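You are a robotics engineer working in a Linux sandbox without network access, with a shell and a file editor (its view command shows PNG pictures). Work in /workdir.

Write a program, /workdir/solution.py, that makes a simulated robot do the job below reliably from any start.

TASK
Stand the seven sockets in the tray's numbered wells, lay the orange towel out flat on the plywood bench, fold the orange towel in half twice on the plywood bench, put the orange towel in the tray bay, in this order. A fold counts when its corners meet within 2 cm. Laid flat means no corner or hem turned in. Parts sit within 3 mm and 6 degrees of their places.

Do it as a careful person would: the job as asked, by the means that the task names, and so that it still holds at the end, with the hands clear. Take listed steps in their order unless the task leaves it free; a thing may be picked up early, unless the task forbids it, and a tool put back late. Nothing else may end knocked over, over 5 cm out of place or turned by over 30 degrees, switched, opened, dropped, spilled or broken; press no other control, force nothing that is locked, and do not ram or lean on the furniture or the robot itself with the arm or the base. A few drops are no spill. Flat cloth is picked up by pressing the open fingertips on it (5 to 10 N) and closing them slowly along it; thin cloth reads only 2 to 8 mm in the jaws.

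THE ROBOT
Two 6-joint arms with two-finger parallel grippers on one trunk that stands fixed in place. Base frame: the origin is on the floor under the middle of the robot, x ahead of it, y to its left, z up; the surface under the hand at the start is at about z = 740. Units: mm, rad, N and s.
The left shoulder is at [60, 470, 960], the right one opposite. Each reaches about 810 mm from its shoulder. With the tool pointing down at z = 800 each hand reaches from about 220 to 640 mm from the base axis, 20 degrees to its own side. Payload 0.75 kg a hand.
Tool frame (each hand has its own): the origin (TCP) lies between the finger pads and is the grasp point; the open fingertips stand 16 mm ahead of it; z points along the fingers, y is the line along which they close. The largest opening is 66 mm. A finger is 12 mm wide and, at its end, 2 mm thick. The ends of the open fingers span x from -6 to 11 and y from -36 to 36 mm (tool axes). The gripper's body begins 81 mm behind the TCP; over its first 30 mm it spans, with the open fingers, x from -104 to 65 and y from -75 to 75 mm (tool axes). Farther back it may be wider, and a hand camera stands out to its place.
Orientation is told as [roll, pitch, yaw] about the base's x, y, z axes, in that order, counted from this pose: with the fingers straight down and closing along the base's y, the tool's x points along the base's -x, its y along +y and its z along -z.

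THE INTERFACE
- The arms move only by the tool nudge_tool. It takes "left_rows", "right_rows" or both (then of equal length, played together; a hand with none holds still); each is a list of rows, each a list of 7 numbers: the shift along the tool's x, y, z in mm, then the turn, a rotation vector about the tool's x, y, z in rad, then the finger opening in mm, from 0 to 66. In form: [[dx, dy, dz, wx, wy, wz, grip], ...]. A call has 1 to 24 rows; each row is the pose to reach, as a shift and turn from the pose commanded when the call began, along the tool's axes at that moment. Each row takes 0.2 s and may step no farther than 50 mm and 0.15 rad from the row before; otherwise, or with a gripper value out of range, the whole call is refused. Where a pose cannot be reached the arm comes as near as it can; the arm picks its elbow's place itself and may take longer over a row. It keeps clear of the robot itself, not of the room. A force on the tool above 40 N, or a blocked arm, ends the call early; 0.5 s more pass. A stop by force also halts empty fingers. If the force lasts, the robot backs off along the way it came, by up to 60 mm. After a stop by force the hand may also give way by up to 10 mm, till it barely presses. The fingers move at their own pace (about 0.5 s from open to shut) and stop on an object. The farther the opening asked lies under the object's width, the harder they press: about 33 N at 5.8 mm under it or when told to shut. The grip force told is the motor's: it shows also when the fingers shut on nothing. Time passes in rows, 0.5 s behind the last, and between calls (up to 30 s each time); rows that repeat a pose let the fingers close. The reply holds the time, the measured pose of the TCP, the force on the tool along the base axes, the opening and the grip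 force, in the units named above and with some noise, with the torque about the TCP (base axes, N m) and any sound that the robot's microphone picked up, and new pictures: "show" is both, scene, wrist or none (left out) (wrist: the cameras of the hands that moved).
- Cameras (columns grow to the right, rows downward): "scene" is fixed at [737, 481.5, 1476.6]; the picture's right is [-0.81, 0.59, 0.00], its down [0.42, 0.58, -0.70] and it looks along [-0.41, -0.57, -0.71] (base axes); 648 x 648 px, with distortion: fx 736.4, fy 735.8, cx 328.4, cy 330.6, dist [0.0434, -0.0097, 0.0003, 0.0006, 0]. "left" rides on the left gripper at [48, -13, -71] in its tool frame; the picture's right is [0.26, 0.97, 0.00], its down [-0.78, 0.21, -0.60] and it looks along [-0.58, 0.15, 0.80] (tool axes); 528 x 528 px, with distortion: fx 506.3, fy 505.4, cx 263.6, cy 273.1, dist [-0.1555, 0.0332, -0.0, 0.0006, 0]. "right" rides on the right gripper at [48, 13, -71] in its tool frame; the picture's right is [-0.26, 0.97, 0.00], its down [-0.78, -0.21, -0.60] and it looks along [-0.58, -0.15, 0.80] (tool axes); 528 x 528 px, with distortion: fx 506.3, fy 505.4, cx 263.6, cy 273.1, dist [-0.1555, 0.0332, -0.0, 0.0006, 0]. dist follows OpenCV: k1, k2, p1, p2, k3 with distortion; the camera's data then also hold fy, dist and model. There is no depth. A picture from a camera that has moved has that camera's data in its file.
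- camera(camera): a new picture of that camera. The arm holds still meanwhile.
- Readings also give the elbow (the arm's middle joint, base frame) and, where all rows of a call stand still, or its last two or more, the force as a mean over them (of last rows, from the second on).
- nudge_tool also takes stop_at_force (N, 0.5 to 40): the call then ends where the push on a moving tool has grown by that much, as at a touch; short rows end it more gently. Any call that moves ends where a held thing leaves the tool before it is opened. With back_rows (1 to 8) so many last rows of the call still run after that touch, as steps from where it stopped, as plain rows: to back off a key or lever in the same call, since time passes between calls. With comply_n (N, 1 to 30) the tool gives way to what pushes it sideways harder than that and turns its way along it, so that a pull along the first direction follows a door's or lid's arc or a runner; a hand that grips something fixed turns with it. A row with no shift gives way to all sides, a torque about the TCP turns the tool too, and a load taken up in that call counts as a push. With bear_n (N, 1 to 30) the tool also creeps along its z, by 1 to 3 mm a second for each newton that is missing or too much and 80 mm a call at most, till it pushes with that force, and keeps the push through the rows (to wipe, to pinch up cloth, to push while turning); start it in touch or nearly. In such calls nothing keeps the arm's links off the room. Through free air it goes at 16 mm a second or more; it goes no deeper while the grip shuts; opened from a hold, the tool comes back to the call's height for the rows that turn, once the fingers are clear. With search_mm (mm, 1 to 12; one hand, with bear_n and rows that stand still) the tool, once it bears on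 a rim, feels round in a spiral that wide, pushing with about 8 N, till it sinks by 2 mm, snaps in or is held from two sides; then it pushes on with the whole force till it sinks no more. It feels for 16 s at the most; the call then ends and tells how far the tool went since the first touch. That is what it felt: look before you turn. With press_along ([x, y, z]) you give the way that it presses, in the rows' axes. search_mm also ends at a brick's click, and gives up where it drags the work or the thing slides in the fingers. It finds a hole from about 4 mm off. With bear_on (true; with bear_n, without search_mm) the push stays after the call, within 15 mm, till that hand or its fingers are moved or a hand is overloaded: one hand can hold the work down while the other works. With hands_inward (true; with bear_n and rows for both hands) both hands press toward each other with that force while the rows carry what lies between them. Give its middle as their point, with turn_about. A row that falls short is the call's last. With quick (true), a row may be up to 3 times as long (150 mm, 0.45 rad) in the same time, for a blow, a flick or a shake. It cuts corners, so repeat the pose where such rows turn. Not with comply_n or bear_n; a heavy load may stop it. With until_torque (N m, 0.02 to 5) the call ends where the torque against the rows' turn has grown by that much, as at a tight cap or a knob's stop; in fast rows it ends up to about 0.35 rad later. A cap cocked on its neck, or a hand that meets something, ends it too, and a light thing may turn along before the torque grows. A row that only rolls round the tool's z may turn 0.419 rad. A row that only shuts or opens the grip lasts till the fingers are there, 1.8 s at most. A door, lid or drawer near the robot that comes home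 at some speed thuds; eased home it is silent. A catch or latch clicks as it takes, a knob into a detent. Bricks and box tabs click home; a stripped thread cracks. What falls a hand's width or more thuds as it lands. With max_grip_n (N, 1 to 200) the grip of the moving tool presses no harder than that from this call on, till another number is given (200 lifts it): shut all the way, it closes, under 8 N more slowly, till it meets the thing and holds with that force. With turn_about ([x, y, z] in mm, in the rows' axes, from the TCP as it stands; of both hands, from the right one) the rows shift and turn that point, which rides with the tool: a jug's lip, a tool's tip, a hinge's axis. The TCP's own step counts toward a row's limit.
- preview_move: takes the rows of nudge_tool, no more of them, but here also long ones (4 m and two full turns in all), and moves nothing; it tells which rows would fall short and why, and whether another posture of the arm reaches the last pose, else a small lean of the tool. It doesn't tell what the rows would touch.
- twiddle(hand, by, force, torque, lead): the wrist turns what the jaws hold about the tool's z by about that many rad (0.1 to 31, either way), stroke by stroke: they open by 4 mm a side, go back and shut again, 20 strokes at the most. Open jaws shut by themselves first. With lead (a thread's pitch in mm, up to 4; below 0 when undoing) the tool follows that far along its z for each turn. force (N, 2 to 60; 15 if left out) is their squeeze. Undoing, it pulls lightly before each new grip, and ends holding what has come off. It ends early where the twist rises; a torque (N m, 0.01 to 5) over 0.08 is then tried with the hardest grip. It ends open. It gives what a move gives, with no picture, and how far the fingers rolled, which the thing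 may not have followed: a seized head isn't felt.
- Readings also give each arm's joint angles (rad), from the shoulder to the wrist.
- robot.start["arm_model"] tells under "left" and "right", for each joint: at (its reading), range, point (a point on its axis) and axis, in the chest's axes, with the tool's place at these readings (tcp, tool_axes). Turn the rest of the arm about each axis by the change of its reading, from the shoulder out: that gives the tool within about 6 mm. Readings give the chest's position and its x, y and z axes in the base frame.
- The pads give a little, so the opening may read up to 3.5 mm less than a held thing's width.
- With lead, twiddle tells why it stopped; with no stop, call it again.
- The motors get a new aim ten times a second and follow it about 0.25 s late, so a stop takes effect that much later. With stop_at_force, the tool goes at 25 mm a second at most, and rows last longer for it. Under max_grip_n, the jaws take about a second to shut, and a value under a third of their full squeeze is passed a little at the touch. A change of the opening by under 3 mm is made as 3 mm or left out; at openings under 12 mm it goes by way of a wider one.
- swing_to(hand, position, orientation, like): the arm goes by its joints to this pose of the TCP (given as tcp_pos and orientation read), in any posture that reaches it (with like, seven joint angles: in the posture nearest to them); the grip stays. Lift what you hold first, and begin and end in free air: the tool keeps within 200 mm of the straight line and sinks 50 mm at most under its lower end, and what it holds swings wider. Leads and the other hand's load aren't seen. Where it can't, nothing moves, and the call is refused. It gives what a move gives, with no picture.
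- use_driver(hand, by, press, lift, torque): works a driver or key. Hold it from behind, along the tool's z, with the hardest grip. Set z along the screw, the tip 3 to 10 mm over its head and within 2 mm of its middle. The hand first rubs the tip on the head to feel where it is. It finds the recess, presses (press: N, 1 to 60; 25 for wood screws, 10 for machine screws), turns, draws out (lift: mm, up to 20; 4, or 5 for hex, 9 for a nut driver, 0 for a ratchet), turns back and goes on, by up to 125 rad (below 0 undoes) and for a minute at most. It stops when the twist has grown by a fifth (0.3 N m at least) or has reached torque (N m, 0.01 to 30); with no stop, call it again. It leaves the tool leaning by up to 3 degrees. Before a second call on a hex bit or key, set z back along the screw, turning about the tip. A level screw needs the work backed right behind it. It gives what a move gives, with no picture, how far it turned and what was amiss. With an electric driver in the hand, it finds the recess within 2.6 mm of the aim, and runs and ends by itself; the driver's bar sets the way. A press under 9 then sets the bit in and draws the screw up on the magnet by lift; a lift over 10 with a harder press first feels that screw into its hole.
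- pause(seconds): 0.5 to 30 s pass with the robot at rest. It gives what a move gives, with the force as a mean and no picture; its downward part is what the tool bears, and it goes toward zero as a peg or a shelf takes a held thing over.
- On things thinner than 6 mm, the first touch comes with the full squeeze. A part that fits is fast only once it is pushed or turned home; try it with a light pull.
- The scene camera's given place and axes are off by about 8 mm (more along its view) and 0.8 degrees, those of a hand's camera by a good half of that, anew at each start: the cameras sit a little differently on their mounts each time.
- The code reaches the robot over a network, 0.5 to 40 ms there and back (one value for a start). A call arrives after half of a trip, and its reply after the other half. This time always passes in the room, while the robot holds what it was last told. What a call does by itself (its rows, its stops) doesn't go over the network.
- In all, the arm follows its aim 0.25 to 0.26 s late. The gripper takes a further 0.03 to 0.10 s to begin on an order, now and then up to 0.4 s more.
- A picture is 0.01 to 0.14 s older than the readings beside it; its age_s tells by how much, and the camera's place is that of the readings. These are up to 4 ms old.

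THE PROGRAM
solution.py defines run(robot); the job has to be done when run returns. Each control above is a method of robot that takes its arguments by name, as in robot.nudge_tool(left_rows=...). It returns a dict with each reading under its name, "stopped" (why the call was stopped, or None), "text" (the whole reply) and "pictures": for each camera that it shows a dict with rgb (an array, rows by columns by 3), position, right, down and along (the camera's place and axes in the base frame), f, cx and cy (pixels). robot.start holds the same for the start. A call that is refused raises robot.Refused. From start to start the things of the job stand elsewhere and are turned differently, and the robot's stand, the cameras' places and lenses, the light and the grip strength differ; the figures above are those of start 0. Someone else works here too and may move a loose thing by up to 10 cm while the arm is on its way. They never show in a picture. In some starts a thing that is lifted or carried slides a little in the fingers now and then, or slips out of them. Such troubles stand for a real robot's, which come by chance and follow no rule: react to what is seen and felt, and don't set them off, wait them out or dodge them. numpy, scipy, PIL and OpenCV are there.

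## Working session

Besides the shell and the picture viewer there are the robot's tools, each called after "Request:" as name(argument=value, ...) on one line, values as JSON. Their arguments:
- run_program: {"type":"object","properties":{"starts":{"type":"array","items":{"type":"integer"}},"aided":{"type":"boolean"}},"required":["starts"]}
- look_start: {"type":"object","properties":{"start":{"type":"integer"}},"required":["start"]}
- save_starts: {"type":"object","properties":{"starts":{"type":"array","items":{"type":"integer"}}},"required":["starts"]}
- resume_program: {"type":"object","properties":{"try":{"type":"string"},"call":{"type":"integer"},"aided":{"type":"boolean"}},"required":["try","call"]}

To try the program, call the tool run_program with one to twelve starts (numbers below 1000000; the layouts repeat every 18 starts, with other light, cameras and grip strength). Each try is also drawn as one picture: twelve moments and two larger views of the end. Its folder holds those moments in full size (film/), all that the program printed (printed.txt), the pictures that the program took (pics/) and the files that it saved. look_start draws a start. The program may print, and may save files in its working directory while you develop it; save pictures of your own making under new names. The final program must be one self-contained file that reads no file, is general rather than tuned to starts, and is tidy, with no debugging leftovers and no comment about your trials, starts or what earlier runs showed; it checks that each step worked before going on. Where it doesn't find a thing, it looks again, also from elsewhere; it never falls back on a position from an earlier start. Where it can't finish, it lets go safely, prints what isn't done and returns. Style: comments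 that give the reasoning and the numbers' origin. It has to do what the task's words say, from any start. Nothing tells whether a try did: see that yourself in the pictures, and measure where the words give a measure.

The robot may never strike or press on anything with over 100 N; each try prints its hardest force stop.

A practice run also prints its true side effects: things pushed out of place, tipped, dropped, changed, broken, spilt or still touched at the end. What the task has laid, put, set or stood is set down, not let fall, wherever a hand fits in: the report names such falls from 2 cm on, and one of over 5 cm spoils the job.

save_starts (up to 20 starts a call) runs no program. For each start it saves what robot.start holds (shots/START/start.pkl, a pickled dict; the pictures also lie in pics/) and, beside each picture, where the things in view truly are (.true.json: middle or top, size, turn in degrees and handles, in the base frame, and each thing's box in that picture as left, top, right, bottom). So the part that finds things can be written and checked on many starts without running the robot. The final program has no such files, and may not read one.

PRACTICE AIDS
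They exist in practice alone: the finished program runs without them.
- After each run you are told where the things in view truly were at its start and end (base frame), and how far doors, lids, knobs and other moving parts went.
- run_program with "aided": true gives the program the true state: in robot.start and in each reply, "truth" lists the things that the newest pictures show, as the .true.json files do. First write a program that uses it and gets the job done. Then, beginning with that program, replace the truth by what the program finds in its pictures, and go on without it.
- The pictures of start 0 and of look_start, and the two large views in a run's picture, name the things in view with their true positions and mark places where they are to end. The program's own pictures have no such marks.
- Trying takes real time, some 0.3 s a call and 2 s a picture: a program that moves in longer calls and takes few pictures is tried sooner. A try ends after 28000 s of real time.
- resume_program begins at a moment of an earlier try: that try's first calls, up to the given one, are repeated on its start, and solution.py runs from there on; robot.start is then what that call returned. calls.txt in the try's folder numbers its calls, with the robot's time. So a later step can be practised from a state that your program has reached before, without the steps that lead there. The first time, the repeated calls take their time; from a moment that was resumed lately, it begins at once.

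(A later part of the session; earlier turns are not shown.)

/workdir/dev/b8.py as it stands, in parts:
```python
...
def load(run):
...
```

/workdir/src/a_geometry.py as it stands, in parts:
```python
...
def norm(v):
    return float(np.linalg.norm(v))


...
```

```bash
cd /workdir && sed -n 470,921p src/f_towel.py
```

```text
    def hang_over_edge(self, ends, side):
        """Lift the towel by the hem that the hands hold and lower its free hem behind the bench's edge.

        Drawn over that edge, a hem cannot tuck under. Returns the hands' yaws and distance, or None.
        """
        if ends is None:
            return None
        a, b = ends
        yaws = {arm: lean_and_yaw(arm.goal[1])[1] + self.tray.yaw - np.pi / 2 - bearing(b - a) for arm in self.arms}
        span = min(LONG, norm(a - b) + 28) - 2 * HEM_INSET + 14     # the soft arms yield 14 mm to keep the hem taut
        for stages in (((60, 150), (-25, 315)), ((-25, 215),)):
            if self.abreast(yaws, *[(x, z, span) for x, z in stages], side=side):
                return None
            self.wait(0.7)      # lets the swing die down
        return yaws, span

    # ---- spreading ----

    def pair_poses(self, a, b):
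        """Each hand's pinch of two tips and its yaw for laying them down; None if out of reach."""
        line, poses, yaws = bearing(b.point - a.point), {}, {}
        for arm, tip, inward in ((self.left, a, line), (self.right, b, line + np.pi)):
            # With the line between the hands along the bench's edge, the cloth leaves each hand half forward.
            turned = wrap(-np.pi / 2 - line) + wrap(inward + arm.side * np.pi / 4 - bearing(tip.inward))
            poses[arm] = self.pinch_pose(arm, tip.hold, tip.inward, self.spot(NEAR, 230 - 195 * arm.side), turned)
            if poses[arm] is None:
                return None
            yaws[arm] = lean_and_yaw(poses[arm][1])[1] + turned
        return poses, yaws

    def best_pair(self, tips):
        """The two tips that promise most, with their pinches; None if no pair is worth a try."""
        options = []
        for a in tips:
            for b in tips:
                span = norm(a.point - b.point)
                if span > SHORT + 10 and (a.point - b.point)[1] > 0.3 * span:
                    # A long hem is the aim. Only opposite corners lie farther apart; laid down
                    # from those, the towel shows all four.
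                    if span < LONG + 20:
                        options.append((np.interp(span, (SHORT + 10, LONG - 30), (0.4, 1)) * a.score * b.score, a, b))
                    elif "diagonal" not in self.steps:
                        options.append((0.1 + 0.02 * (a.score + b.score) + 1e-4 * span, a, b))
        for worth, a, b in sorted(options, key=lambda option: -option[0]):
            plan = worth > 0.06 and self.pair_poses(a, b)
            if plan:
                dbg("PAIR", worth, a.point, b.point)  #DBG
                return ((a, b), *plan)
        return None

    def spread(self, shape):
        """Take the towel a step nearer to lying flat."""
        tips, (a, b, _, _) = shape.tips(), (tip.point for tip in shape.corners())
        if shape.area > 0.68 * LONG * SHORT and (a - b) @ heading(self.tray.yaw + np.pi / 2) > max(330, 0.9 * norm(a - b)):
            if not self.hem_poses(shape) and self.steps[-3:] != ["drag"] * 3 and self.drag(shape):
                return self.steps.append("drag")
            if self.hem_poses(shape) and self.steps.count("turn") < 4:
                self.steps.append("turn")
                return self.turn_over(self.take_hem(shape))
        if "hem" not in self.steps and self.steps.count("pair") < 4:
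            for point, score in self.let_go_at:     # a corner stays creased from the pinch
                for tip in sorted(tips, key=lambda tip: norm(tip.hold - point))[:1]:
                    tip.score = max(tip.score, 0.9 * score) if norm(tip.hold - point) < 30 else tip.score
            pair = self.best_pair(tips)
            if pair:
                flap = shape.flap_over(*(tip.point for tip in pair[0])) if self.steps[-1:] == ["diagonal"] else None
                if flap is not None and self.peel(min(tips, key=lambda tip: norm(tip.point - flap)), pair[0][0]):
                    return None
                self.steps.append("pair")
                return self.shake_out(*pair)
        # What stays rolled up along a diagonal is hung from one of its sides.
        ends = [point for point, _ in self.let_go_at] if self.steps[-1:] == ["diagonal"] else []
        tips = [tip for tip in tips if self.trail_pose(tip)[0]]
        if not tips:
            return self.upset(shape)
        # Chance has a say, so that a pinch that fails is not tried for ever.
        return self.trail(max(tips, key=lambda tip: (0.15 + tip.score) * norm(tip.point - shape.middle) * self.random.uniform(0.6, 1)
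                              * (0.3 if any(norm(tip.hold - end) < 40 for end in ends) else 1)))

    def peel(self, flap, corner):
        """Turn a flap back off the hem that starts at corner; lifted, the hem would carry it like a washing line.

        False if the flap is out of reach.
        """
        arm, goal = self.right, self.spot(12, self.measure(corner.point)[1] + 0.85 * norm(flap.point - corner.point), 25)
        turned = 0.6 * wrap(bearing(goal - corner.point) - bearing(flap.point - corner.point))
        pose = self.pinch_pose(arm, flap.hold, flap.inward, goal, turned)
        if pose is None:
            return False
        self.steps.append("peel")
        if self.pinch(arm, pose):
            yaw, way = lean_and_yaw(pose[1])[1], goal - flap.hold
            self.sweep({arm: [(flap.hold + k * way + z * UP, yaw + k * turned) for k, z in ((0.1, 70), (0.4, 130), (0.8, 80), (1, 0))]})
        self.give_up_hold()
        return True

    def turn_over(self, ends):
        """Comb out a towel that is held by a long hem: hang it up and lay it down forwards."""
        left, side, hold = self.left, SIDE - 4, self.hang_over_edge(ends, SIDE - 4)
        if hold is None:
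            return self.give_up_hold()
        yaws, span = hold
        # The left hand lets go as low as it can while the free hem comes up on the bench.
        ends = [(300, 20), (300, 40)] + [(x, 65) for x in range(300, 100, -10)]
        poses = (left.holding_pose(self.spot(x, side, z), yaws[left], left.outward(self.spot(x, side)), most=1.7, slack=10) for x, z in ends)
        x, z = next((end for end, pose in zip(ends, poses) if pose and self.clearance(pose, 30.0, self.in_wells()) > 3), ends[-1])
        arc = [((215 + k * k * (x - 215)) * np.sin(k * np.pi / 2), z + (215 - z) * np.cos(k * np.pi / 2), span) for k in np.arange(1, 7) / 6]
        dbg('turn end', x, z)  #DBG
        if self.abreast(yaws, *arc, side=side):
            return self.give_up_hold()
        self.let_go_at = []
        self.release(*self.arms, opening=40.0)

    def drag(self, shape):
        """Draw the nearly flat towel along by its leading hem, until both hands reach its near corners."""
        ends = np.array([tip.point for tip in shape.corners()[:2]])
        ways = np.array([self.spot(45, 30), self.spot(45, 30 + norm(ends[1] - ends[0]))]) - ends
        # The corner that has farther to go has the say.
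        corner, way = (np.average(k, 0, (ways ** 2).sum(1) + 1) for k in (ends, ways))
        inward = np.cross(UP, np.roll(shape.ring, -15, 0) - np.roll(shape.ring, 15, 0))
        leading = [(point, unit(normal)) for point, normal in zip(shape.ring[::12], inward[::12])
                   if unit(normal) @ unit(way) < -0.6 and self.measure(point)[0] > 10]
        # Pulled in line with that corner, the towel does not swivel about it.
        for point, normal in sorted(leading, key=lambda hold: abs(np.cross(hold[0] - corner, way)[2])):
            for arm in self.arms:
                pose = self.end_pose(arm, point, normal, WIDE, 4.0)
                goal = point + 30 * normal + way + 15 * unit(way)
                if pose and self.rolled_pose(arm, goal + 15 * UP, normal, 0.0, 50.0):
                    if self.pinch(arm, pose, WIDE, 10.0, normal):
                        yaw = lean_and_yaw(pose[1])[1]
                        self.sweep({arm: [(at(arm.tip, BENCH + 30), yaw), (goal + 30 * UP, yaw), (goal + 15 * UP, yaw)]}, 100)
                    self.give_up_hold()
                    tell(self, 'dragged')  #DBG
                    return True
        return False

    def upset(self, shape):
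        """Lift the towel by its top layer alone, so that any folds fall open, and lay it on the free bench."""
        inward = [unit(shape.middle - point) for point in shape.ring[::40]]
        places = [(shape.middle, heading(k * np.pi / 4)) for k in range(4)]
        places += [(point + 45 * way, way) for point, way in zip(shape.ring[::40], inward)]
        self.random.shuffle(places)
        self.steps, self.let_go_at = [], []
        for point, along in places:
            for arm in self.arms[::-1]:
                # The layers' height is not known: the fingers feel their way down from above them.
                pose = self.pinch_pose(arm, at(point, BENCH + 30), along, opening=44.0)
                if pose and self.clearance((pose[0] - 18 * UP, pose[1]), 44.0, self.in_wells()) > 3:
                    if self.pinch(arm, pose, 44.0, 7.0):
                        self.sweep({arm: [(at(point, BENCH + 200), lean_and_yaw(pose[1])[1])]})
                    return self.give_up_hold()
        raise Stuck("the towel lies out of reach")

    # ---- folding ----

    def look_at_stack(self, near, a, b, layers):
        """stacked_corners, from a close picture; from another one if that is not clear."""
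        near = at(near, self.tray.ground(near + 40 * (a + b)) + layers * LAYER)
        found = None, near
        for inward, distance in ((25, 240), (25, 330), (70, 280)):
            arm = found[0] is None and self.look_down(near + inward * (a + b), distance)
            found = stacked_corners(self.look(arm), self.tray, near, a, b) if arm else found
        return found

    def strip_corners(self, shape):
        """The left and right corner of the once folded towel's lower layer, and those of its upper one.

        They are measured like spot. Where the upper layer hides a lower hem, that lies where it was
        last seen; where it hides one end, that is a towel's length from the other.
        """
        ahead, leftward = heading(self.tray.yaw), heading(self.tray.yaw + np.pi / 2)
        stacks = [self.look_at_stack(tip.point, ahead, -arm.side * leftward, 2) for arm, tip in zip(self.arms, shape.corners())]
        if any(top is None for top, _ in stacks):
            return None
        upper, lower = (np.array([self.measure(stack[k])[:2] for stack in stacks]) for k in (0, 1))
        shows = (upper - lower) * [[1, 1], [1, -1]] > 2.5
        self.hems = lower[:, 0] = np.where(shows[:, 0], lower[:, 0], np.maximum(self.hems, lower[:, 0]))
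        for k, sign in ((0, 1), (1, -1)):
            if not shows[k, 1]:
                lower[k, 1] = sign * max(sign * lower[k, 1], sign * lower[1 - k, 1] - LONG + 1)
        return lower, upper

    def laying_axes(self, arm, point, way, roll=0.12):
        """How to hold an end that is to fall along way: with the finger on that side raised by roll, or as near to that as may be."""
        rolls = sorted(np.arange(-0.6, 0.13, 0.06), key=lambda other: abs(other - roll))
        poses = (self.rolled_pose(arm, point, way, other, 8.0, yaw=lean_and_yaw(arm.goal[1])[1]) for other in rolls)
        return next((pose[1] for pose in poses if pose), arm.goal[1])

    def steer(self, tips, axes=None):
        """Bring fingertips to points, allowing for the lag that their last move left.

        The hands lean out from the given (or present) axes as far as reach demands. What two hands lag towards
        each other is the pull of the hem, and is left alone.
        """
        lags, axes = {arm: arm.goal[0] - arm.pose[0] for arm in tips}, axes or {arm: arm.pose[1] for arm in tips}
        sideways, paths = np.mean([lag[1] for lag in lags.values()]), {}
        for arm, lag in lags.items():
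            tip, outwards = tips[arm] + [lag[0], sideways, lag[2]], np.cross(heading(arm.outward(tips[arm])), UP)
            leant = [turn(lean * outwards) @ arm.goal[1] @ arm.pose[1].T @ axes[arm] for lean in np.arange(0, 0.6, 0.02)]
            turned = next((a for a in leant if arm.reaches(tip - TIP * a[:, 2], a, 8)), leant[0])
            paths[arm] = arm.glide(arm.goal, (tip - TIP * turned[:, 2], turned), 16)
        return self.play({arm: path + path[-1:] for arm, path in paths.items()})

    def let_fall(self, arms, way, opening):
        """Open the fingers; the one behind stays where it is, and the held end falls along way."""
        grips = np.r_[np.linspace(16, opening, 6), [opening] * 3]
        paths = {arm: [(arm.goal[0] + (grip - arm.gap) / 2 * way, arm.goal[1]) for grip in grips] for arm in arms}
        self.play(paths, {arm: grips for arm in arms})
        self.lift_off(*arms)

    def lay_hem(self, goals, stages, opening):
        """Draw the held hem towards the robot until the fingertips are at goals (measured like spot), and let it fall.

        stages tell how far before its goal and how high a hand passes. It never sinks faster than it
        draws back, or slack would gather and push the hem out when it is let go. The left hand, at full
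        stretch, may sag by 10 mm, and keeps a little higher. True if the hem was not lost.
        """
        ahead = heading(self.tray.yaw)
        axes = {arm: self.laying_axes(arm, self.spot(*goal, 12), -ahead) for arm, goal in goals.items()}
        for before, height in stages:
            if self.steer({arm: self.spot(x + before, y, height + 5 * (arm is self.left)) for arm, (x, y) in goals.items()}, axes):
                return self.give_up_hold()
        rec(self, 'hem over', goals={arm.name: goal for arm, goal in goals.items()})  #DBG
        self.let_fall(self.arms, -ahead, opening + 8)
        rec(self, 'hem laid')  #DBG
        return True

    def fold_across(self, ends):
        """Fold a towel that is held by a long hem across, but stop short, so that both hems show. True if done.

        The left hand does not reach the far hem of the flat towel. So the towel is hung from its near
        hem and laid down forwards, and the held half is drawn back over the other.
        """
        side, ahead = SIDE + 8, heading(self.tray.yaw)
        hold = self.hang_over_edge(ends, side)
        if hold is None:
            return self.give_up_hold()
        # The upper hem must land where the left hand can take it again, the lower one about 40 mm short of that.
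        upper = next((x for x in range(86, 70, -4) if self.end_pose(self.left, self.spot(x + 10, side, 9), ahead, NARROW, 3.0)), 70)
        lower, (yaws, span) = max(upper - 43, 35), hold
        # Drawn 135 mm high, the free hem trails the fingertips by 200 mm.
        if self.abreast(yaws, (65, 200, span), (190, 175, span), (lower + 185, 145, span), side=side) or self.steer(
                {arm: self.spot(lower + 200 + 5 * arm.side, self.measure(arm.tip)[1], 135) for arm in self.arms}):
            return self.give_up_hold()
        self.wait(0.5)
        if self.abreast(yaws, (lower + 165, 108, span), (upper + 98, 80, span), side=side):
            return self.give_up_hold()
        rec(self, 'f1 drawn', lower=lower, upper=upper)  #DBG
        self.hems = np.full(2, float(lower))
        return self.lay_hem({arm: (upper + 28, self.measure(arm.tip)[1] + 5) for arm in self.arms}, ((34, 48), (14, 32), (0, 23)), WIDE)

    def take_upper_hem(self, lower, upper):
        """Pinch the upper layer's hem alone, by its ends. True if both hands hold it.

        The finger before the hem must be low enough to catch it, yet not so low that it drags the
        lower layer along. One layer reads 2.7 mm; what a hand finds in its jaws corrects its next try.
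        """
        a, b = (self.spot(*corner, LAYER + 3) for corner in upper)
        way = np.cross(UP, unit(b - a))
        for arm, corner, overhang in zip(self.arms, (a, b), lower[:, 1] - upper[:, 1]):
            insets = (np.clip(arm.side * overhang + 18, HEM_INSET, 38), HEM_INSET, 18, 12)
            poses = (self.end_pose(arm, corner + arm.side * inset * unit(b - a), way, NARROW, self.drops[arm]) for inset in insets)
            pose = next(filter(None, poses), None)
            if pose is None:
                return False
            if not self.pinch(arm, pose, NARROW, 5.0, way) or arm.gap > 4.3:
                self.drops[arm] = np.clip(self.drops[arm] - 1.5 * np.sign(arm.gap - 2.7), 0, 3.5)
                rec(self, 'al missed', arm=arm.name)  #DBG
                return False
        rec(self, 'al pinched')  #DBG
        return True

    def lay_anew(self, lower, upper):
        """Lift the upper layer off the lower, which it would drag along, and lay its corners on the lower ones."""
        rec(self, 'al start', upper=upper, lower=lower, wanted=lower + DRIFT + SET_OFF)  #DBG
        if not self.take_upper_hem(lower, upper):
            return self.give_up_hold()
        goals, lifted = {}, {}
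        for arm, corner, place in zip(self.arms, upper, lower + DRIFT + SET_OFF):
            x, y, _ = self.measure(arm.tip)
            goals[arm], lifted[arm] = (place[0] + TAIL, y + place[1] - corner[1]), self.spot(x + 12, y, 42)
        if self.steer(lifted):
            return self.give_up_hold()
        self.hems = lower[:, 0] + DRIFT[:, 0]
        return self.lay_hem(goals, ((55, 66), (32, 46), (13, 29), (0, 20)), NARROW)

    def fold_along(self, shape, lower, upper):
        """Lay the right end of the folded strip on its left end.

        It is carried low: hanging high from one point, its sides would curl into a tube.
        """
        arm, (left, right) = self.right, (self.spot(*corner) for corner in (lower + upper) / 2)
        way = unit(left - right)
        across, stagger = np.cross(way, UP), abs(lower[1, 1] - upper[1, 1])
        end = right + 45 * across - stagger / 2 * way
        end = shape.ring[np.linalg.norm(shape.ring - end, axis=1).argmin()]
        opening = max(38.0, stagger + 26)       # the finger that stays must be on both layers
        pose = self.end_pose(arm, end, way, opening, 8.0, 0.31)
        if pose is None or not self.pinch(arm, pose, opening, 10.0, way) or arm.gap < 3.4:     # one layer reads 2.7
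            rec(self, 'f2 missed')  #DBG
            return self.give_up_hold()
        rec(self, 'f2 pinched', opening=opening, end=self.measure(end))  #DBG
        hold, yaw = at(arm.tip, BENCH), lean_and_yaw(pose[1])[1]
        goal = left + ((hold - right) @ across - 8) * across - ((hold - right) @ way + 5) * way
        if self.sweep({arm: [(hold + 25 * way + 55 * UP, yaw), (hold + 55 * way + 70 * UP, yaw), (goal - 90 * way + 70 * UP, yaw)]}):
            return self.give_up_hold()
        # Fingers that point back along the cloth bend it less, and so shift its layers less.
        axes = {arm: self.laying_axes(arm, goal + 22 * UP, way, -0.5)}
        if any(self.steer({arm: goal - k * way + z * UP}, axes) for k, z in ((50, 52), (22, 38), (0, 30))):
            return self.give_up_hold()
        rec(self, 'f2 over', goal=self.measure(goal))  #DBG
        self.let_fall([arm], way, opening + 8)
        rec(self, 'f2 laid')  #DBG

    def bay_goal(self, arm, inset):
        """Where a hand lays the packet's open end, held at inset from its hems: on that hand's side of the bay."""
        return self.tray.place(BAY_X + arm.side * (inset - SHORT / 4), arm.side * 64, TRAY_FLOOR)

    def take_packet(self, shape, deeper):
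        """Pinch the packet's open end. Returns the hand, its inset and the way into the cloth; or None.

        Held close to the corners, none of these can droop and be tucked under. The jaws open wide, to
        gather the bottom layer too, which stops short of the others; deeper moves them further in.
        """
        a, b, c, d = (tip.point for tip in shape.corners())
        way = unit(b + c - a - d)
        for arm, over, opening, inset in product(self.arms, (0.6, 0.45), (OPEN, 62.0, 56.0), (35, 25)):
            goal = self.bay_goal(arm, inset)
            pose = self.end_pose(arm, a + inset * unit(d - a) + deeper * way, way, opening, 14.0, 0.5, over)
            if pose and arm.holding_pose(goal, 0, arm.outward(goal), most=0.5):
                held = self.pinch(arm, pose, opening, 10.0, way, over)
                rec(self, 'st pinched', inset=inset, over=over, opening=opening)  #DBG
                return (arm, inset, way) if held else None
        return None

    def stow(self, arm, inset, way):
        """Carry the held packet into the bay. The right hand has to turn it about for that.

        Returns the gap between the fingers just before they let go, or None if the hold was lost.
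        """
        goal, trailing = self.bay_goal(arm, inset), heading(self.tray.yaw - arm.side * np.pi / 2)
        start, yaw = at(arm.tip, BENCH), lean_and_yaw(arm.goal[1])[1]
        route = [(start + 30 * way + 90 * UP, yaw), (start + 60 * way + 265 * UP, yaw)]
        yaw += bearing(trailing) - bearing(way)
        # The packet hangs with its middle under the hand. Its fold touches down near the bay's end,
        # and the hand comes down on an arc round it, leaning along the bay so as not to turn it.
        back = trailing + arm.side * 0.28 * heading(self.tray.yaw)
        arc = [(goal + k * back + z * UP, yaw) for k, z in ((160, 255), (160, 230), (160, 182), (143, 157), (104, 130), (67, 88), (42, 56))]
        if self.sweep({arm: route + arc[:1]}) or self.sweep({arm: arc[1:]}, 100, bearing(trailing)):
            return self.give_up_hold()
        # Drawn along for a little, held as they were picked up, the layers all come taut and lie as they did.
        # The held end stays just high enough for the bottom layer to unfurl before it meets the floor.
        axes = {arm: self.laying_axes(arm, goal + 30 * UP, -trailing, -0.55)}
        if any(self.steer({arm: goal + k * back + z * UP}, axes) for k, z in ((22, 34), (0, 31))):
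            return self.give_up_hold()
        rec(self, 'st over')  #DBG
        gap = arm.gap
        self.let_fall([arm], -trailing, 50.0)
        rec(self, 'st laid')  #DBG
        return gap

    # ---- the steps of the job, each checked ----

    def lay_flat(self):
        """Spread the towel until it lies flat, and lay its upper half roughly on the lower."""
        self.steps, self.let_go_at = [], []
        for _ in range(SPREADS):
            shape = self.scan(self.spot(170, 230))
            dbg('STATE heap', shape.area / LONG / SHORT, self.steps)  #DBG
            if not (shape.is_flat() and self.hem_poses(shape)):
                self.spread(shape)
                continue
            self.steps, self.let_go_at = [], []
            rec(self, 'f1 start', outline=fspots(self, [t.point for t in shape.corners()]))  #DBG
            if self.fold_across(self.take_hem(shape)):
                return
        raise Stuck(f"it does not lie flat after {SPREADS} steps")

    def fold_twice(self, limit):
        """Bring the first fold's corners together, and make the second fold.

        Returns the packet's outline and how far apart its corners lie.
        """
        folded, layings = None, 0
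        for _ in range(9):
            shape = self.scan(self.spot(120, 240))
            dbg('STATE strip', shape.area / LONG / SHORT)  #DBG
            if folded and shape.fits(LONG / 2, SHORT / 2, 35, 40, 32):
                return shape, self.packet_spread(shape, *folded)
            corners = shape.fits(LONG, SHORT / 2, 30, (30, 60), 40) and self.strip_corners(shape)
            rec(self, 'al seen', seen=corners, outline=fspots(self, [t.point for t in shape.corners()]))  #DBG
            if not corners:
                raise Stuck("a fold is spoilt")
            offsets, folded = corners[1] - corners[0], None
            dbg('OFF', offsets.ravel())  #DBG
            # The upper hem can be taken alone only where it stops short of the lower.
            if offsets[:, 0].max() > 13 and layings < 5:
                layings += 1
                self.lay_anew(*corners)
            elif np.linalg.norm(offsets, axis=1).max() < limit and shape.fits(LONG, SHORT / 2, 30, (30, limit), 40):
                rec(self, 'f2 start')  #DBG
                self.fold_along(shape, *corners)
                folded = corners
            else:
                break
        raise Stuck(f"after {layings} corrections, the first fold's corners lie about {np.linalg.norm(offsets, axis=1).max():.0f} mm apart")

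    def packet_spread(self, shape, lower, upper):
        """How far apart the twice folded towel's corners lie.

        Those of the bottom layers lie where they did in the strip. The top one shows, and the one
        under it shows by its left hem.
        """
        ahead, leftward = heading(self.tray.yaw), heading(self.tray.yaw + np.pi / 2)
        top, outer = self.look_at_stack(shape.corners()[0].point, ahead, -leftward, 4)
        if top is None:
            raise Stuck("the folded towel's top corner does not show")
        top, outer = self.measure(top)[:2], self.measure(outer)[:2]
        corners = np.array([lower[0], upper[0], (top[0] + upper[1, 0] - lower[1, 0], outer[1]), top])
        if corners[:, 0].min() > outer[0]:      # some layer has that outermost hem
            corners[2, 0] = outer[0]
        corners = np.maximum(corners, outer)
        rec(self, 'packet seen', top=top, outer=outer, est=corners, outline=fspots(self, [t.point for t in shape.corners()]))  #DBG
        return np.linalg.norm(corners[:, None] - corners, axis=2).max()

    def put_away(self, shape):
        """Lay the packet in the bay. Returns how far apart its corners then lie."""
        # Freshly gathered, four layers read 12 mm or more, and 10 once their weight has drawn them flat.
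        # If the bottom one is barely in the jaws, they read 1 to 3 mm less.
        for least, deeper in ((11.5, 0), (11.5, 4), (10.5, 6), (8.0, 4)):
            hold = self.take_packet(shape, deeper)
            gap = self.stow(*hold) if hold and hold[0].gap > least else self.give_up_hold()
            shape = self.scan(self.tray.pos if gap else self.spot(120, 140))
            dbg('STATE bay', shape.area / LONG / SHORT, gap)  #DBG
            if not shape.fits(LONG / 2, SHORT / 2, 45, 40, 32):
                break
            if gap:
                spread = self.spread_in_bay(shape, hold[0].side)
                return spread if gap > 9.3 else max(spread, 25.0)       # the bottom layer, which does not show, has fallen short
        raise Stuck("the folded towel did not get into the bay whole")

    def spread_in_bay(self, shape, side):
        """How far apart the corners of the packet lie, which are on this side of the bay (1: left)."""
        ahead, leftward = side * heading(self.tray.yaw), side * heading(self.tray.yaw + np.pi / 2)
        top, outer = self.look_at_stack(shape.corners()[1 - side].point, ahead, -leftward, 4)
        rec(self, 'bay seen', top=None if top is None else self.measure(top), outer=self.measure(outer), outline=fspots(self, [t.point for t in shape.corners()]))  #DBG
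        # The packet's top, 30 mm over the bench, is mapped a little too large.
        if (np.abs(self.tray.local(shape.ring) - [BAY_X, 0, 0])[:, :2] > BAY_HALF + 12).any():
            raise Stuck("the towel hangs out of the bay")
        if top is None:
            raise Stuck("the towel's top corner does not show in the bay")
        return max(norm(top - outer), 10.0)     # the bottom corner hides about 10 mm inside
```

```bash
cd /workdir && cat dev/r5.py && ls runs | tail -40 && python3 dev/r5.py 063 "" 2>&1 | head -5; grep -h "packet seen\|bay seen\|f2 start\|st laid" runs/063_start162/log.txt | head -8 | cut -c1-600
```

```text
import pickle, glob, sys, numpy as np
I=lambda a: 'None' if a is None or a is False else str(np.round(np.array(a,float)).astype(int).tolist()).replace(' ','')
skip=sys.argv[2].split(',') if len(sys.argv)>2 else []
for f in sorted(glob.glob(f'/workdir/runs/{sys.argv[1]}*/rec.pkl')):
    print('==',f.split('/')[-2])
    for r in pickle.load(open(f,'rb')):
        n=r['note']; T=r['T']; ix=r['idx']; s=f"#{r['call']} {n}"; P=r['P']
        if n in skip: continue
        if n in('f1 start',): print(s,f"t{r['t']:.0f}",I(r['outline'][:2,:2]),*[f'{k}={v}' for k,v in P.items() if k not in('path','limit','how','lead')]); continue
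        if not ix: continue
        if n=='al start': print(s,'wanted',I(r['wanted'])); continue
        if n=='f2 start': continue
        if n=='al seen':
            e=None if not r['seen'] else np.array(r['seen'])-np.array([T[ix['lower'],:2],T[ix['upper'],:2]])
            print(s,'err',I(e),'off',I((T[ix['upper']]-T[ix['lower']])[:,:2])); continue
        if n in('packet seen','bay seen'):
            print(s,f"top {I(r['top'])} outer {I(r['outer'])} est {I(r.get('est'))} SPREAD {np.linalg.norm(T[:,None,:2]-T[:,:2],axis=2).max():.0f}"); continue
        s+=f" lo{I(T[ix['lower']])} up{I(T[ix['upper']])}"
        if n.split()[1] in('over','pinched','missed'): k=r['tips'][:,2]<200; s+=f" tip{I(r['tips'][k])} g{np.round(np.array(r['gaps'])[k],1).tolist()}"
        print(s)
047_start115
047_start91
047_start93
048_start112
048_start113
048_start116
048_start121
048_start125
048_start133
049_start137
049_start141
049_start146
049_start148
049_start151
049_start169
050_start146
051_start146
052_start146
053_start146
054_start146
055_start146
056_start146
057_start146
058_start146
059_start146
060_start146
061_start146
062_start146
063_start162
063_start163
063_start164
063_start173
063_start175
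063_start187
064_start223
064_start247
064_start267
064_start270
064_start317
064_start329
== 063_start162
#297 f1 start t469 [[53,49],[75,458]]
#319 f1 drawn lo[[66,15,3],[63,452,4]] up[[169,22,74],[183,445,105]]
#323 hem over lo[[66,15,3],[62,452,3]] up[[103,26,34],[119,449,54]] tip[[117,54,27],[114,447,22]] g[3.9, 3.1]
#326 hem laid lo[[66,15,3],[62,452,3]] up[[86,19,9],[74,436,13]]
[371 598s] TOWEL f2 start [[56, 451, 3], [57, 442, 10], [65, 15, 16], [63, 18, 3]] open 0.52 top 761.00 tips [[76, -423, 267], [87, 421, 144]] [65.8, 65.7]
[394 634s] TOWEL packet seen [[65, 25, 29], [63, 8, 19], [63, 16, 9], [63, 18, 3]] open 0.26 top 777.00 tips [[75, -423, 268], [80, 32, 158]] [65.8, 65.6]
[410 666s] TOWEL st laid [[203, -241, 33], [206, -259, 23], [210, -257, 17], [209, -256, 11]] open 0.25 top 788.00 tips [[237, -227, 106], [76, 373, 269]] [49.6, 65.6]
[415 672s] TOWEL bay seen [[203, -241, 33], [206, -259, 23], [210, -257, 17], [209, -256, 11]] open 0.25 top 788.00 tips [[223, -228, 171], [76, 373, 269]] [65.6, 65.6]
[649 1195s] TOWEL f2 start [[52, 449, 18], [53, 458, 3], [58, 26, 11], [61, 21, 16]] open 0.52 top 759.00 tips [[82, -423, 270], [79, 428, 142]] [66.0, 65.8]
[672 1230s] TOWEL packet seen [[53, 21, 13], [52, 29, 22], [58, 26, 4], [62, 23, 8]] open 0.27 top 785.00 tips [[81, -424, 270], [63, 44, 159]] [66.0, 66.0]
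[689 1264s] TOWEL st laid [[215, -260, 20], [207, -252, 31], [217, -258, 11], [222, -261, 15]] open 0.25 top 784.00 tips [[238, -228, 107], [78, 371, 269]] [50.3, 66.0]
[694 1271s] TOWEL bay seen [[215, -260, 20], [207, -252, 31], [217, -258, 11], [222, -261, 15]] open 0.25 top 784.00 tips [[221, -225, 166], [78, 371, 269]] [66.0, 66.0]
```

```bash
cd /workdir && cat dev/tw.py | head -120; cat dev/t19.py
```

```text
def towel(c):
    t = DEV['truth']['orange towel']; return np.array([mine(c, p) for p in t['own_corners']]), t
def snap(c, note='', *arms):
    c.look_scene()
    for a in arms: c.look(a)
    P, t = towel(c); dbg('TOWEL', note, P.round().tolist(), 'open', t.get('lies_open'), 'top', t.get('top_z'), 'sides', np.linalg.norm(P - np.roll(P, -1, 0), axis=1), [a.gap for a in c.arms]); return P
def over(c, arm, target, h=420):
    pose = c.overhead(arm, target, h)
    if pose: c.travel(arm, pose, grip=OPEN); return c.look(arm)
def yaw_of(arm): return lean_and_yaw(arm.goal[1])[1]
SCANS = []
def dbg_snap(c, note):
    if DEV['truth']: snap(c, note)
def dbg_scan(c, grid, mask, shape):
    P = None
    if 'orange towel' in DEV['truth']:
        P, t = towel(c); dbg('SCAN area', round(shape.area / LONG / SHORT, 3), 'open', t.get('lies_open'), 'top', t.get('top_z'), P.round().tolist(), np.linalg.norm(P - np.roll(P, -1, 0), axis=1))
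    else: dbg('SCAN area', round(shape.area / LONG / SHORT, 3))
    for tip in shape.tips()[:6]:
        d = np.linalg.norm((P - tip.point)[:, :2], axis=1) if P is not None else np.zeros(1)
        dbg('      tip', tip.point[:2], float(tip.score), np.array(tip.features) * [57.3, 1, 1, 1], f'c{d.argmin()} {d.min():.0f}')
    SCANS.append(dict(call=DEV['calls'], low=grid.low, mask=np.packbits(mask), shape=mask.shape, truth=P)); pickle.dump(SCANS, open('scans.pkl', 'wb'))
def spots(c, P): q = c.tray.local(P); return np.c_[q[:, 0] + 250, -TRAY_HALF[1] - q[:, 1], q[:, 2]].round().astype(int).tolist()
def tell(c, note):
    c.look_scene(); P, t = towel(c); dbg('TOWEL', note, spots(c, P), 'open', t.get('lies_open'), 'top', t.get('top_z'), 'tips', spots(c, np.array([a.tip for a in c.arms])), [a.gap for a in c.arms]); return P
def pull(c, arm, point, inward, target, inset=INSET, lift=18, look=False):
    hold = at(point, BENCH) + inset * inward; pose = c.pinch_pose(arm, hold, inward)[1]
    if pose is None: dbg('no pose'); return
    ok = c.pinch(arm, pose); y = yaw_of(arm)
    if look: c.look(arm)
    goal = at(target, BENCH) + inset * inward
    s = c.sweep({arm: [(hold + lift * UP, y), (goal + lift * UP, y), (goal + 6 * UP, y)]}, speed=100)
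    if look: c.look(arm)
    c.release(arm); dbg('pulled', ok, s)
def report_sockets(c):
    c.look_scene()
    T = DEV['truth']['call-out tray']; tr = Tray(*T['centre'][:2], np.radians(T['yaw'] + 90))
    out = []
    for z in SIZES:
        t = sock(z); e = np.array(t['centre']) - (tr.well(z) + (HEIGHT[z] / 2 - WELL_DEPTH) * UP)
        out.append(f"{z}:{norm(e):.1f}/{t.get('tilt')}")
    dbg('SOCKETS', ' '.join(out), T['centre'], T['yaw'])
def next_params():
    import json
    q = json.load(open('/workdir/dev/queue.json')); P = q.pop(0) if len(q) > 1 else q[0]
    try: json.dump(q, open('/workdir/dev/queue.json', 'w'))
    except Exception as e: dbg('queue not writable', e)
    dbg('PARAMS', P); return P
def true_corners(c):
    P, _ = towel(c); m = P.mean(0)
    P = P[np.argsort([(bearing(p - m) - np.pi / 2) % (2 * np.pi) for p in P])]
    return [Tip(at(p, BENCH), unit(at(unit(P[k - 1] - p) + unit(P[(k + 1) % 4] - p), 0)), 1.0) for k, p in enumerate(P)]
LIMITS = (23,) * 8; CAP = 1400; REC = []; P = {}; IDX = {}; RNG = []
class TimeUp(Exception): pass
def fspots(c, Q): q = c.tray.local(np.array(Q)); return np.c_[q[:, 0] + 250, -TRAY_HALF[1] - q[:, 1], q[:, 2]]
PATHS = dict(low=((60, 52), (32, 32), (12, 23), (0, 20)), steep=((55, 66), (32, 46), (13, 29), (0, 20)))
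def pick_params():
    pick = lambda *o: o[RNG[0].integers(len(o))]
    pass
def rec(c, note, **kw):
    if note == 'f1 start': pick_params()
    T = fspots(c, tell(c, note))
    if note == 'f1 drawn':
        z = np.argsort(T[:, 2]); IDX.update(lower=z[:2][np.argsort(T[z[:2], 1])], upper=z[2:][np.argsort(T[z[2:], 1])])
    REC.append(dict(note=note, call=DEV['calls'], t=DEV['t'], T=T, idx=dict(IDX), tips=fspots(c, [a.tip for a in c.arms]), axes=[a.pose[1] for a in c.arms], gaps=[a.gap for a in c.arms], P=dict(P), **kw))
    pickle.dump(REC, open('rec.pkl', 'wb')); return T
class X(Job):
    def spread(self, shape):
        if DEV['t'] > CAP - 60: raise TimeUp
        return super().spread(shape)
    def upset(self, shape):
        if DEV['t'] > CAP - 280: raise TimeUp
        return super().upset(shape)
def experiment(robot):
    c = X(robot); c.calibrate(); RNG.append(np.random.default_rng(int(abs(robot.start['left_tcp_pos'][0]) * 10 + abs(robot.start['right_tcp_pos'][1]) * 1000))); pick_params()
    try: c.stand_sockets()
    except Stuck as e: dbg('STUCK', e)
    c.park(*c.arms); checkpoint(c, 'sockets'); c.look_scene(); report_sockets(c); errors = 0
    while errors < 2:
        try:
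            c.handle_towel(); dbg('DONE'); c.keep_sockets(); c.upset(c.scan(c.tray.pos))
        except TimeUp: break
        except Exception as e:
            dbg('STUCK', traceback.format_exc()); errors += 1; c.give_up_hold()
    c.give_up_hold(); c.park(*c.arms); tell(c, 'END'); report_sockets(c)
```

```bash
cd /workdir && cat > dev/r6.py <<'E'
import pickle, glob, sys, numpy as np
I=lambda a: str(np.round(np.array(a,float)).astype(int).tolist()).replace(' ','')
def rel(T,order):
    Q=T[order]; return Q-Q[0]
sp=lambda T,n=2: np.linalg.norm(T[:,None,:n]-T[:,:n],axis=2).max()
for run in sys.argv[1:]:
  for f in sorted(glob.glob(f'/workdir/runs/{run}*/rec.pkl')):
    R=pickle.load(open(f,'rb')); name=f.split('/')[-2]; order=None
    for r in R:
        n=r['note']; T=r['T']; ix=r['idx']
        if not ix: continue
        order=[ix['lower'][0],ix['upper'][0],ix['upper'][1],ix['lower'][1]]
        if n=='f2 start': print(name,'strip  off',I((T[ix['upper']]-T[ix['lower']])[:,:2]))
        if n=='packet seen': print(name,'  packet',I(rel(T,order)[1:]),f'{sp(T):.0f} {sp(T,3):.0f}')
        if n=='st pinched': last=r
        if n=='bay seen': print(name,'  bay   ',I(rel(T,order)[1:]),f'{sp(T):.0f} {sp(T,3):.0f}', 'est',None if r['top'] is None else round(float(np.linalg.norm((r['top']-r['outer'])[:2]))), I(last['gaps']), last.get('opening'), I(T[order[0]]))
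E
python3 dev/r6.py 063 049
```

```text
063_start162 strip  off [[2,-3],[1,-9]]
063_start162   packet [[0,-2,6],[0,-10,16],[2,7,26]] 17 27
063_start162   bay    [[1,-1,6],[-3,-3,12],[-6,15,22]] 18 27 est 17 [13,66] 62.0 [209,-256,11]
063_start162 strip  off [[3,-5],[-1,-9]]
063_start162   packet [[4,-3,4],[-5,-5,9],[-6,3,18]] 12 19
063_start162   bay    [[5,-3,4],[-2,-2,9],[-10,6,20]] 17 24 est 8 [13,66] 62.0 [217,-258,11]
063_start163 strip  off [[-6,-6],[-5,-8]]
063_start163   packet [[-6,-6,5],[-4,-3,17],[0,7,19]] 14 20
063_start163   bay    [[1,-7,4],[5,-6,14],[6,5,19]] 13 21 est 14 [13,66] 62.0 [204,-255,11]
063_start163 strip  off [[-1,0],[-2,4]]
063_start163   packet [[-1,-1,6],[-1,-7,15],[1,17,18]] 24 25
063_start164 strip  off [[3,-12],[-1,-8]]
063_start164   packet [[2,-11,6],[-3,11,11],[0,5,25]] 23 25
063_start164   bay    [[9,-12,4],[7,-11,12],[2,-1,18]] 15 19 est 12 [12,66] 62.0 [198,-250,11]
063_start164 strip  off [[0,-8],[-1,-7]]
063_start164   packet [[1,-7,5],[0,0,12],[3,12,29]] 19 32
063_start164   bay    [[5,-9,2],[13,-8,10],[5,8,20]] 18 25 est 16 [12,65] 62.0 [205,-254,11]
063_start173 strip  off [[0,-8],[-7,-7]]
063_start173   packet [[0,-8,5],[-4,-16,11],[6,-4,17]] 16 20
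063_start173   bay    [[0,-16,0],[-5,-25,3],[-2,-13,14]] 25 26 est 12 [11,66] 62.0 [223,-238,11]
063_start175 strip  off [[-1,-7],[-2,-8]]
063_start175   packet [[0,-6,5],[-5,-13,14],[-6,1,17]] 14 20
063_start175   bay    [[-3,-20,0],[-1,-31,3],[-10,-17,12]] 31 31 est 14 [11,66] 62.0 [220,-230,11]
063_start175 strip  off [[0,-6],[-2,-7]]
063_start175   packet [[-4,-6,7],[-5,-11,13],[-1,-4,19]] 12 19
063_start175   bay    [[7,-10,2],[7,-15,7],[6,-8,16]] 17 19 est 8 [13,66] 62.0 [209,-249,11]
049_start137 strip  off [[7,-13],[-19,-12]]
049_start137   packet [[6,-11,7],[-3,-12,15],[15,-7,27]] 19 32
049_start137   bay    [[22,-27,0],[15,-40,0],[24,-39,22]] 46 51 est 9 [10,66] 62.0 [197,-227,11]
049_start137 strip  off [[5,-8],[-7,-7]]
049_start137   packet [[4,-4,5],[4,-20,10],[9,-1,24]] 20 26
049_start137   bay    [[-6,-21,0],[-8,-38,0],[-8,-31,14]] 39 39 est 0 [10,66] 62.0 [221,-224,11]
049_start141 strip  off [[3,-2],[-4,-6]]
049_start141   packet [[2,-1,6],[-4,-13,12],[1,2,17]] 16 18
049_start141   bay    [[-31,11,-5],[-38,-12,12],[-36,4,24]] 40 43 est 19 [10,66] 54.0 [256,-255,18]
049_start141 strip  off [[5,-7],[-4,-11]]
049_start141   packet [[4,-7,5],[4,-13,15],[5,-1,19]] 14 20
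049_start141   bay    [[32,-34,0],[35,-48,4],[30,-38,18]] 59 60 est 12 [10,66] 54.0 [185,-214,11]
049_start146 strip  off [[7,-10],[-2,-8]]
049_start146   packet [[4,-8,6],[-1,-8,14],[2,4,17]] 12 18
049_start146   bay    [[-13,10,-1],[-22,8,1],[-16,13,14]] 23 25 est 3 [14,66] 62.0 [232,-257,12]
049_start146 strip  off [[4,-14],[-5,-11]]
049_start146   packet [[5,-11,6],[-4,-7,11],[2,-1,17]] 12 17
049_start146   bay    [[-31,-2,0],[-36,-17,1],[-38,-6,9]] 40 40 est 11 [14,66] 62.0 [249,-251,11]
049_start148 strip  off [[5,9],[7,28]]
049_start148 strip  off [[5,-14],[0,-6]]
049_start148   packet [[8,-15,42],[3,-17,51],[1,0,58]] 17 58
049_start148   bay    [[21,-3,1],[18,-11,5],[9,7,14]] 21 22 est 20 [11,66] 62.0 [195,-243,15]
049_start151 strip  off [[9,-7],[-8,-8]]
049_start151   packet [[9,-6,5],[-8,-10,7],[-1,-3,15]] 17 18
049_start169 strip  off [[-8,4],[-3,-4]]
049_start169   packet [[-13,4,0],[-10,-10,15],[-10,9,20]] 19 24
049_start169   bay    [[15,-7,0],[-4,25,1],[-2,11,12]] 37 37 est 17 [66,13] 62.0 [339,-54,11]
```

```bash
cd /workdir && for s in 223 247 267 270 317 329; do echo $s; ls runs/064_start$s/pics | grep png | tail -8 | tr '\n' ' '; echo; done; cat dev/lib.py; cat dev/zc.py
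```

```text
223
862_right.png 876_right.png 878_right.png 880_right.png 898_left.png 901_right.png 903_right.png 906_left.png 
247
397_right.png 412_right.png 414_right.png 416_right.png 433_left.png 435_left.png 438_left.png 440_left.png 
267
538_right.png 552_right.png 554_right.png 556_right.png 572_left.png 574_left.png 576_left.png 578_left.png 
270
428_right.png 444_right.png 446_right.png 448_right.png 465_left.png 467_left.png 469_left.png 471_left.png 
317
541_right.png 543_right.png 545_right.png 562_left.png 564_left.png 566_left.png 568_left.png 570_left.png 
329
460_right.png 476_right.png 478_right.png 480_right.png 496_left.png 498_left.png 500_left.png 502_left.png 
import glob, sys, pickle, json, time
import numpy as np
np.set_printoptions(precision=2, suppress=True, linewidth=200)
def dbg(*a): 
    if VERB[0]: print(*a)
VERB=[True]
def dbg_move(*a): pass
def dbg_pic(*a,**k): pass
def dbg_img(*a,**k): pass
dbg_scan=dbg_snap=dbg_img
for f in sorted(glob.glob('/workdir/src/[a-y]_*.py')): exec(compile(open(f).read(), f, 'exec'))
from vis import tile, start, truth, loadpic
WOODS={}
def views(run):
    out=[]
    for d in pickle.load(open(sorted(glob.glob(f'/workdir/runs/{run}*/views.pkl'),key=len)[0],'rb')):
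        v=object.__new__(View); v.__dict__.update(d); v.rgb=cv2.imdecode(d['png'],1); n=v.rgb.shape[0]; v.edge_maps={}; v.wood=WOODS.setdefault((run,d['cam']),list(PLYWOOD))
        v.free=np.unpackbits(d['free'])[:n*n].reshape(n,n).astype(bool)
        v.tray=d['tray'] and Tray(*d['tray']); out.append(v)
    return out
def show(m): return np.ascontiguousarray(m[::-1,::-1])
def label(im,t): 
    im=im.copy(); cv2.putText(im,str(t),(4,16),0,.55,(0,0,0),3); cv2.putText(im,str(t),(4,16),0,.55,(255,255,0),1); return im
WORDS = dict(zip(SIZES, 'eleven thirteen fifteen seventeen nineteen twenty-two twenty-four'.split()))

def mine(v,p):
    T=v.truth['call-out tray']['centre']; return v.tray.place(p[0]-T[0],p[1]-T[1],p[2]-BENCH)
def sock(v,z): return v.truth[WORDS[z]+' millimetre socket']
def dots(im,v,P,col=(0,255,0),r=12,k=1,off=(0,0)):
    for p in v.project(P):
        if abs(p).max()<2000: cv2.circle(im,(int(((p[0]-off[0]+.5)*k-.5)*16),int(((p[1]-off[1]+.5)*k-.5)*16)),r,col,-1,cv2.LINE_AA,4)
def crop_socket(v,s,text='',n=300):
    P=s.outline(v.pos)[0]+s.top; px=v.project(P); c=(px.max(0)+px.min(0))/2; w=int(max(np.ptp(px,axis=0).max()*1.25,40)); o=(c-w/2).astype(int)
    im=cv2.getRectSubPix(v.rgb,(w,w),(o[0]+(w-1)/2,o[1]+(w-1)/2)); im=cv2.resize((255*(im/255.)**.7).astype(np.uint8),(n,n),interpolation=cv2.INTER_CUBIC)
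    dots(im,v,P,k=n/w,off=o,r=16); return label(im,text)
def thaw(o):
    if isinstance(o, dict) and '__cls__' in o:
        x = object.__new__(globals()[o['__cls__']]); x.__dict__.update({k: v for k, v in o.items() if k != '__cls__'}); return x
    return o
def cell(path='/workdir/runs/011_start7/ck_sockets.pkl', cls=None):
    n,st,tr=pickle.load(open(path,'rb'))
    c=object.__new__(cls or TowelWork); c.__dict__.update({k:thaw(v) for k,v in st.items()}); c.arms=(c.left,c.right); return c
from lib import *
# zc.py ncols width RUN:call[:corner idx]... zoom round the true corners
n=int(sys.argv[1]); W=float(sys.argv[2]); w=1584//n; ims=[]; cache={}
for a in sys.argv[3:]:
    r,k,*rest=a.split(':')
    if r not in cache: cache[r]={v.call:v for v in views(r)}
    v=cache[r][int(k)]; t=v.truth['orange towel']; C=np.array([mine(v,p) for p in t['own_corners']])
    m=C[[int(i) for i in (rest[0] if rest else '0123')]].mean(0)
    c=v.project(m); px=int(W*v.focal[0]/norm(m-v.pos))
    im=cv2.getRectSubPix(v.rgb,(px,px),tuple(map(float,c))); o=c-(px-1)/2
    im=cv2.resize(im,(w,w),interpolation=cv2.INTER_CUBIC)
    for p,col in zip(C,((0,255,0),(0,255,255),(255,255,255),(0,0,255))): dots(im,v,p[None],col,40,w/px,o)
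    ims.append(label(im,f'{r[:3]} {k} {v.cam} {v.tag} d={norm(m-v.pos):.0f}'))
while len(ims)%n: ims.append(ims[0]*0)
cv2.imwrite('/tmp/o.png',np.vstack([np.hstack(ims[i:i+n]) for i in range(0,len(ims),n)])[...,::-1])
```

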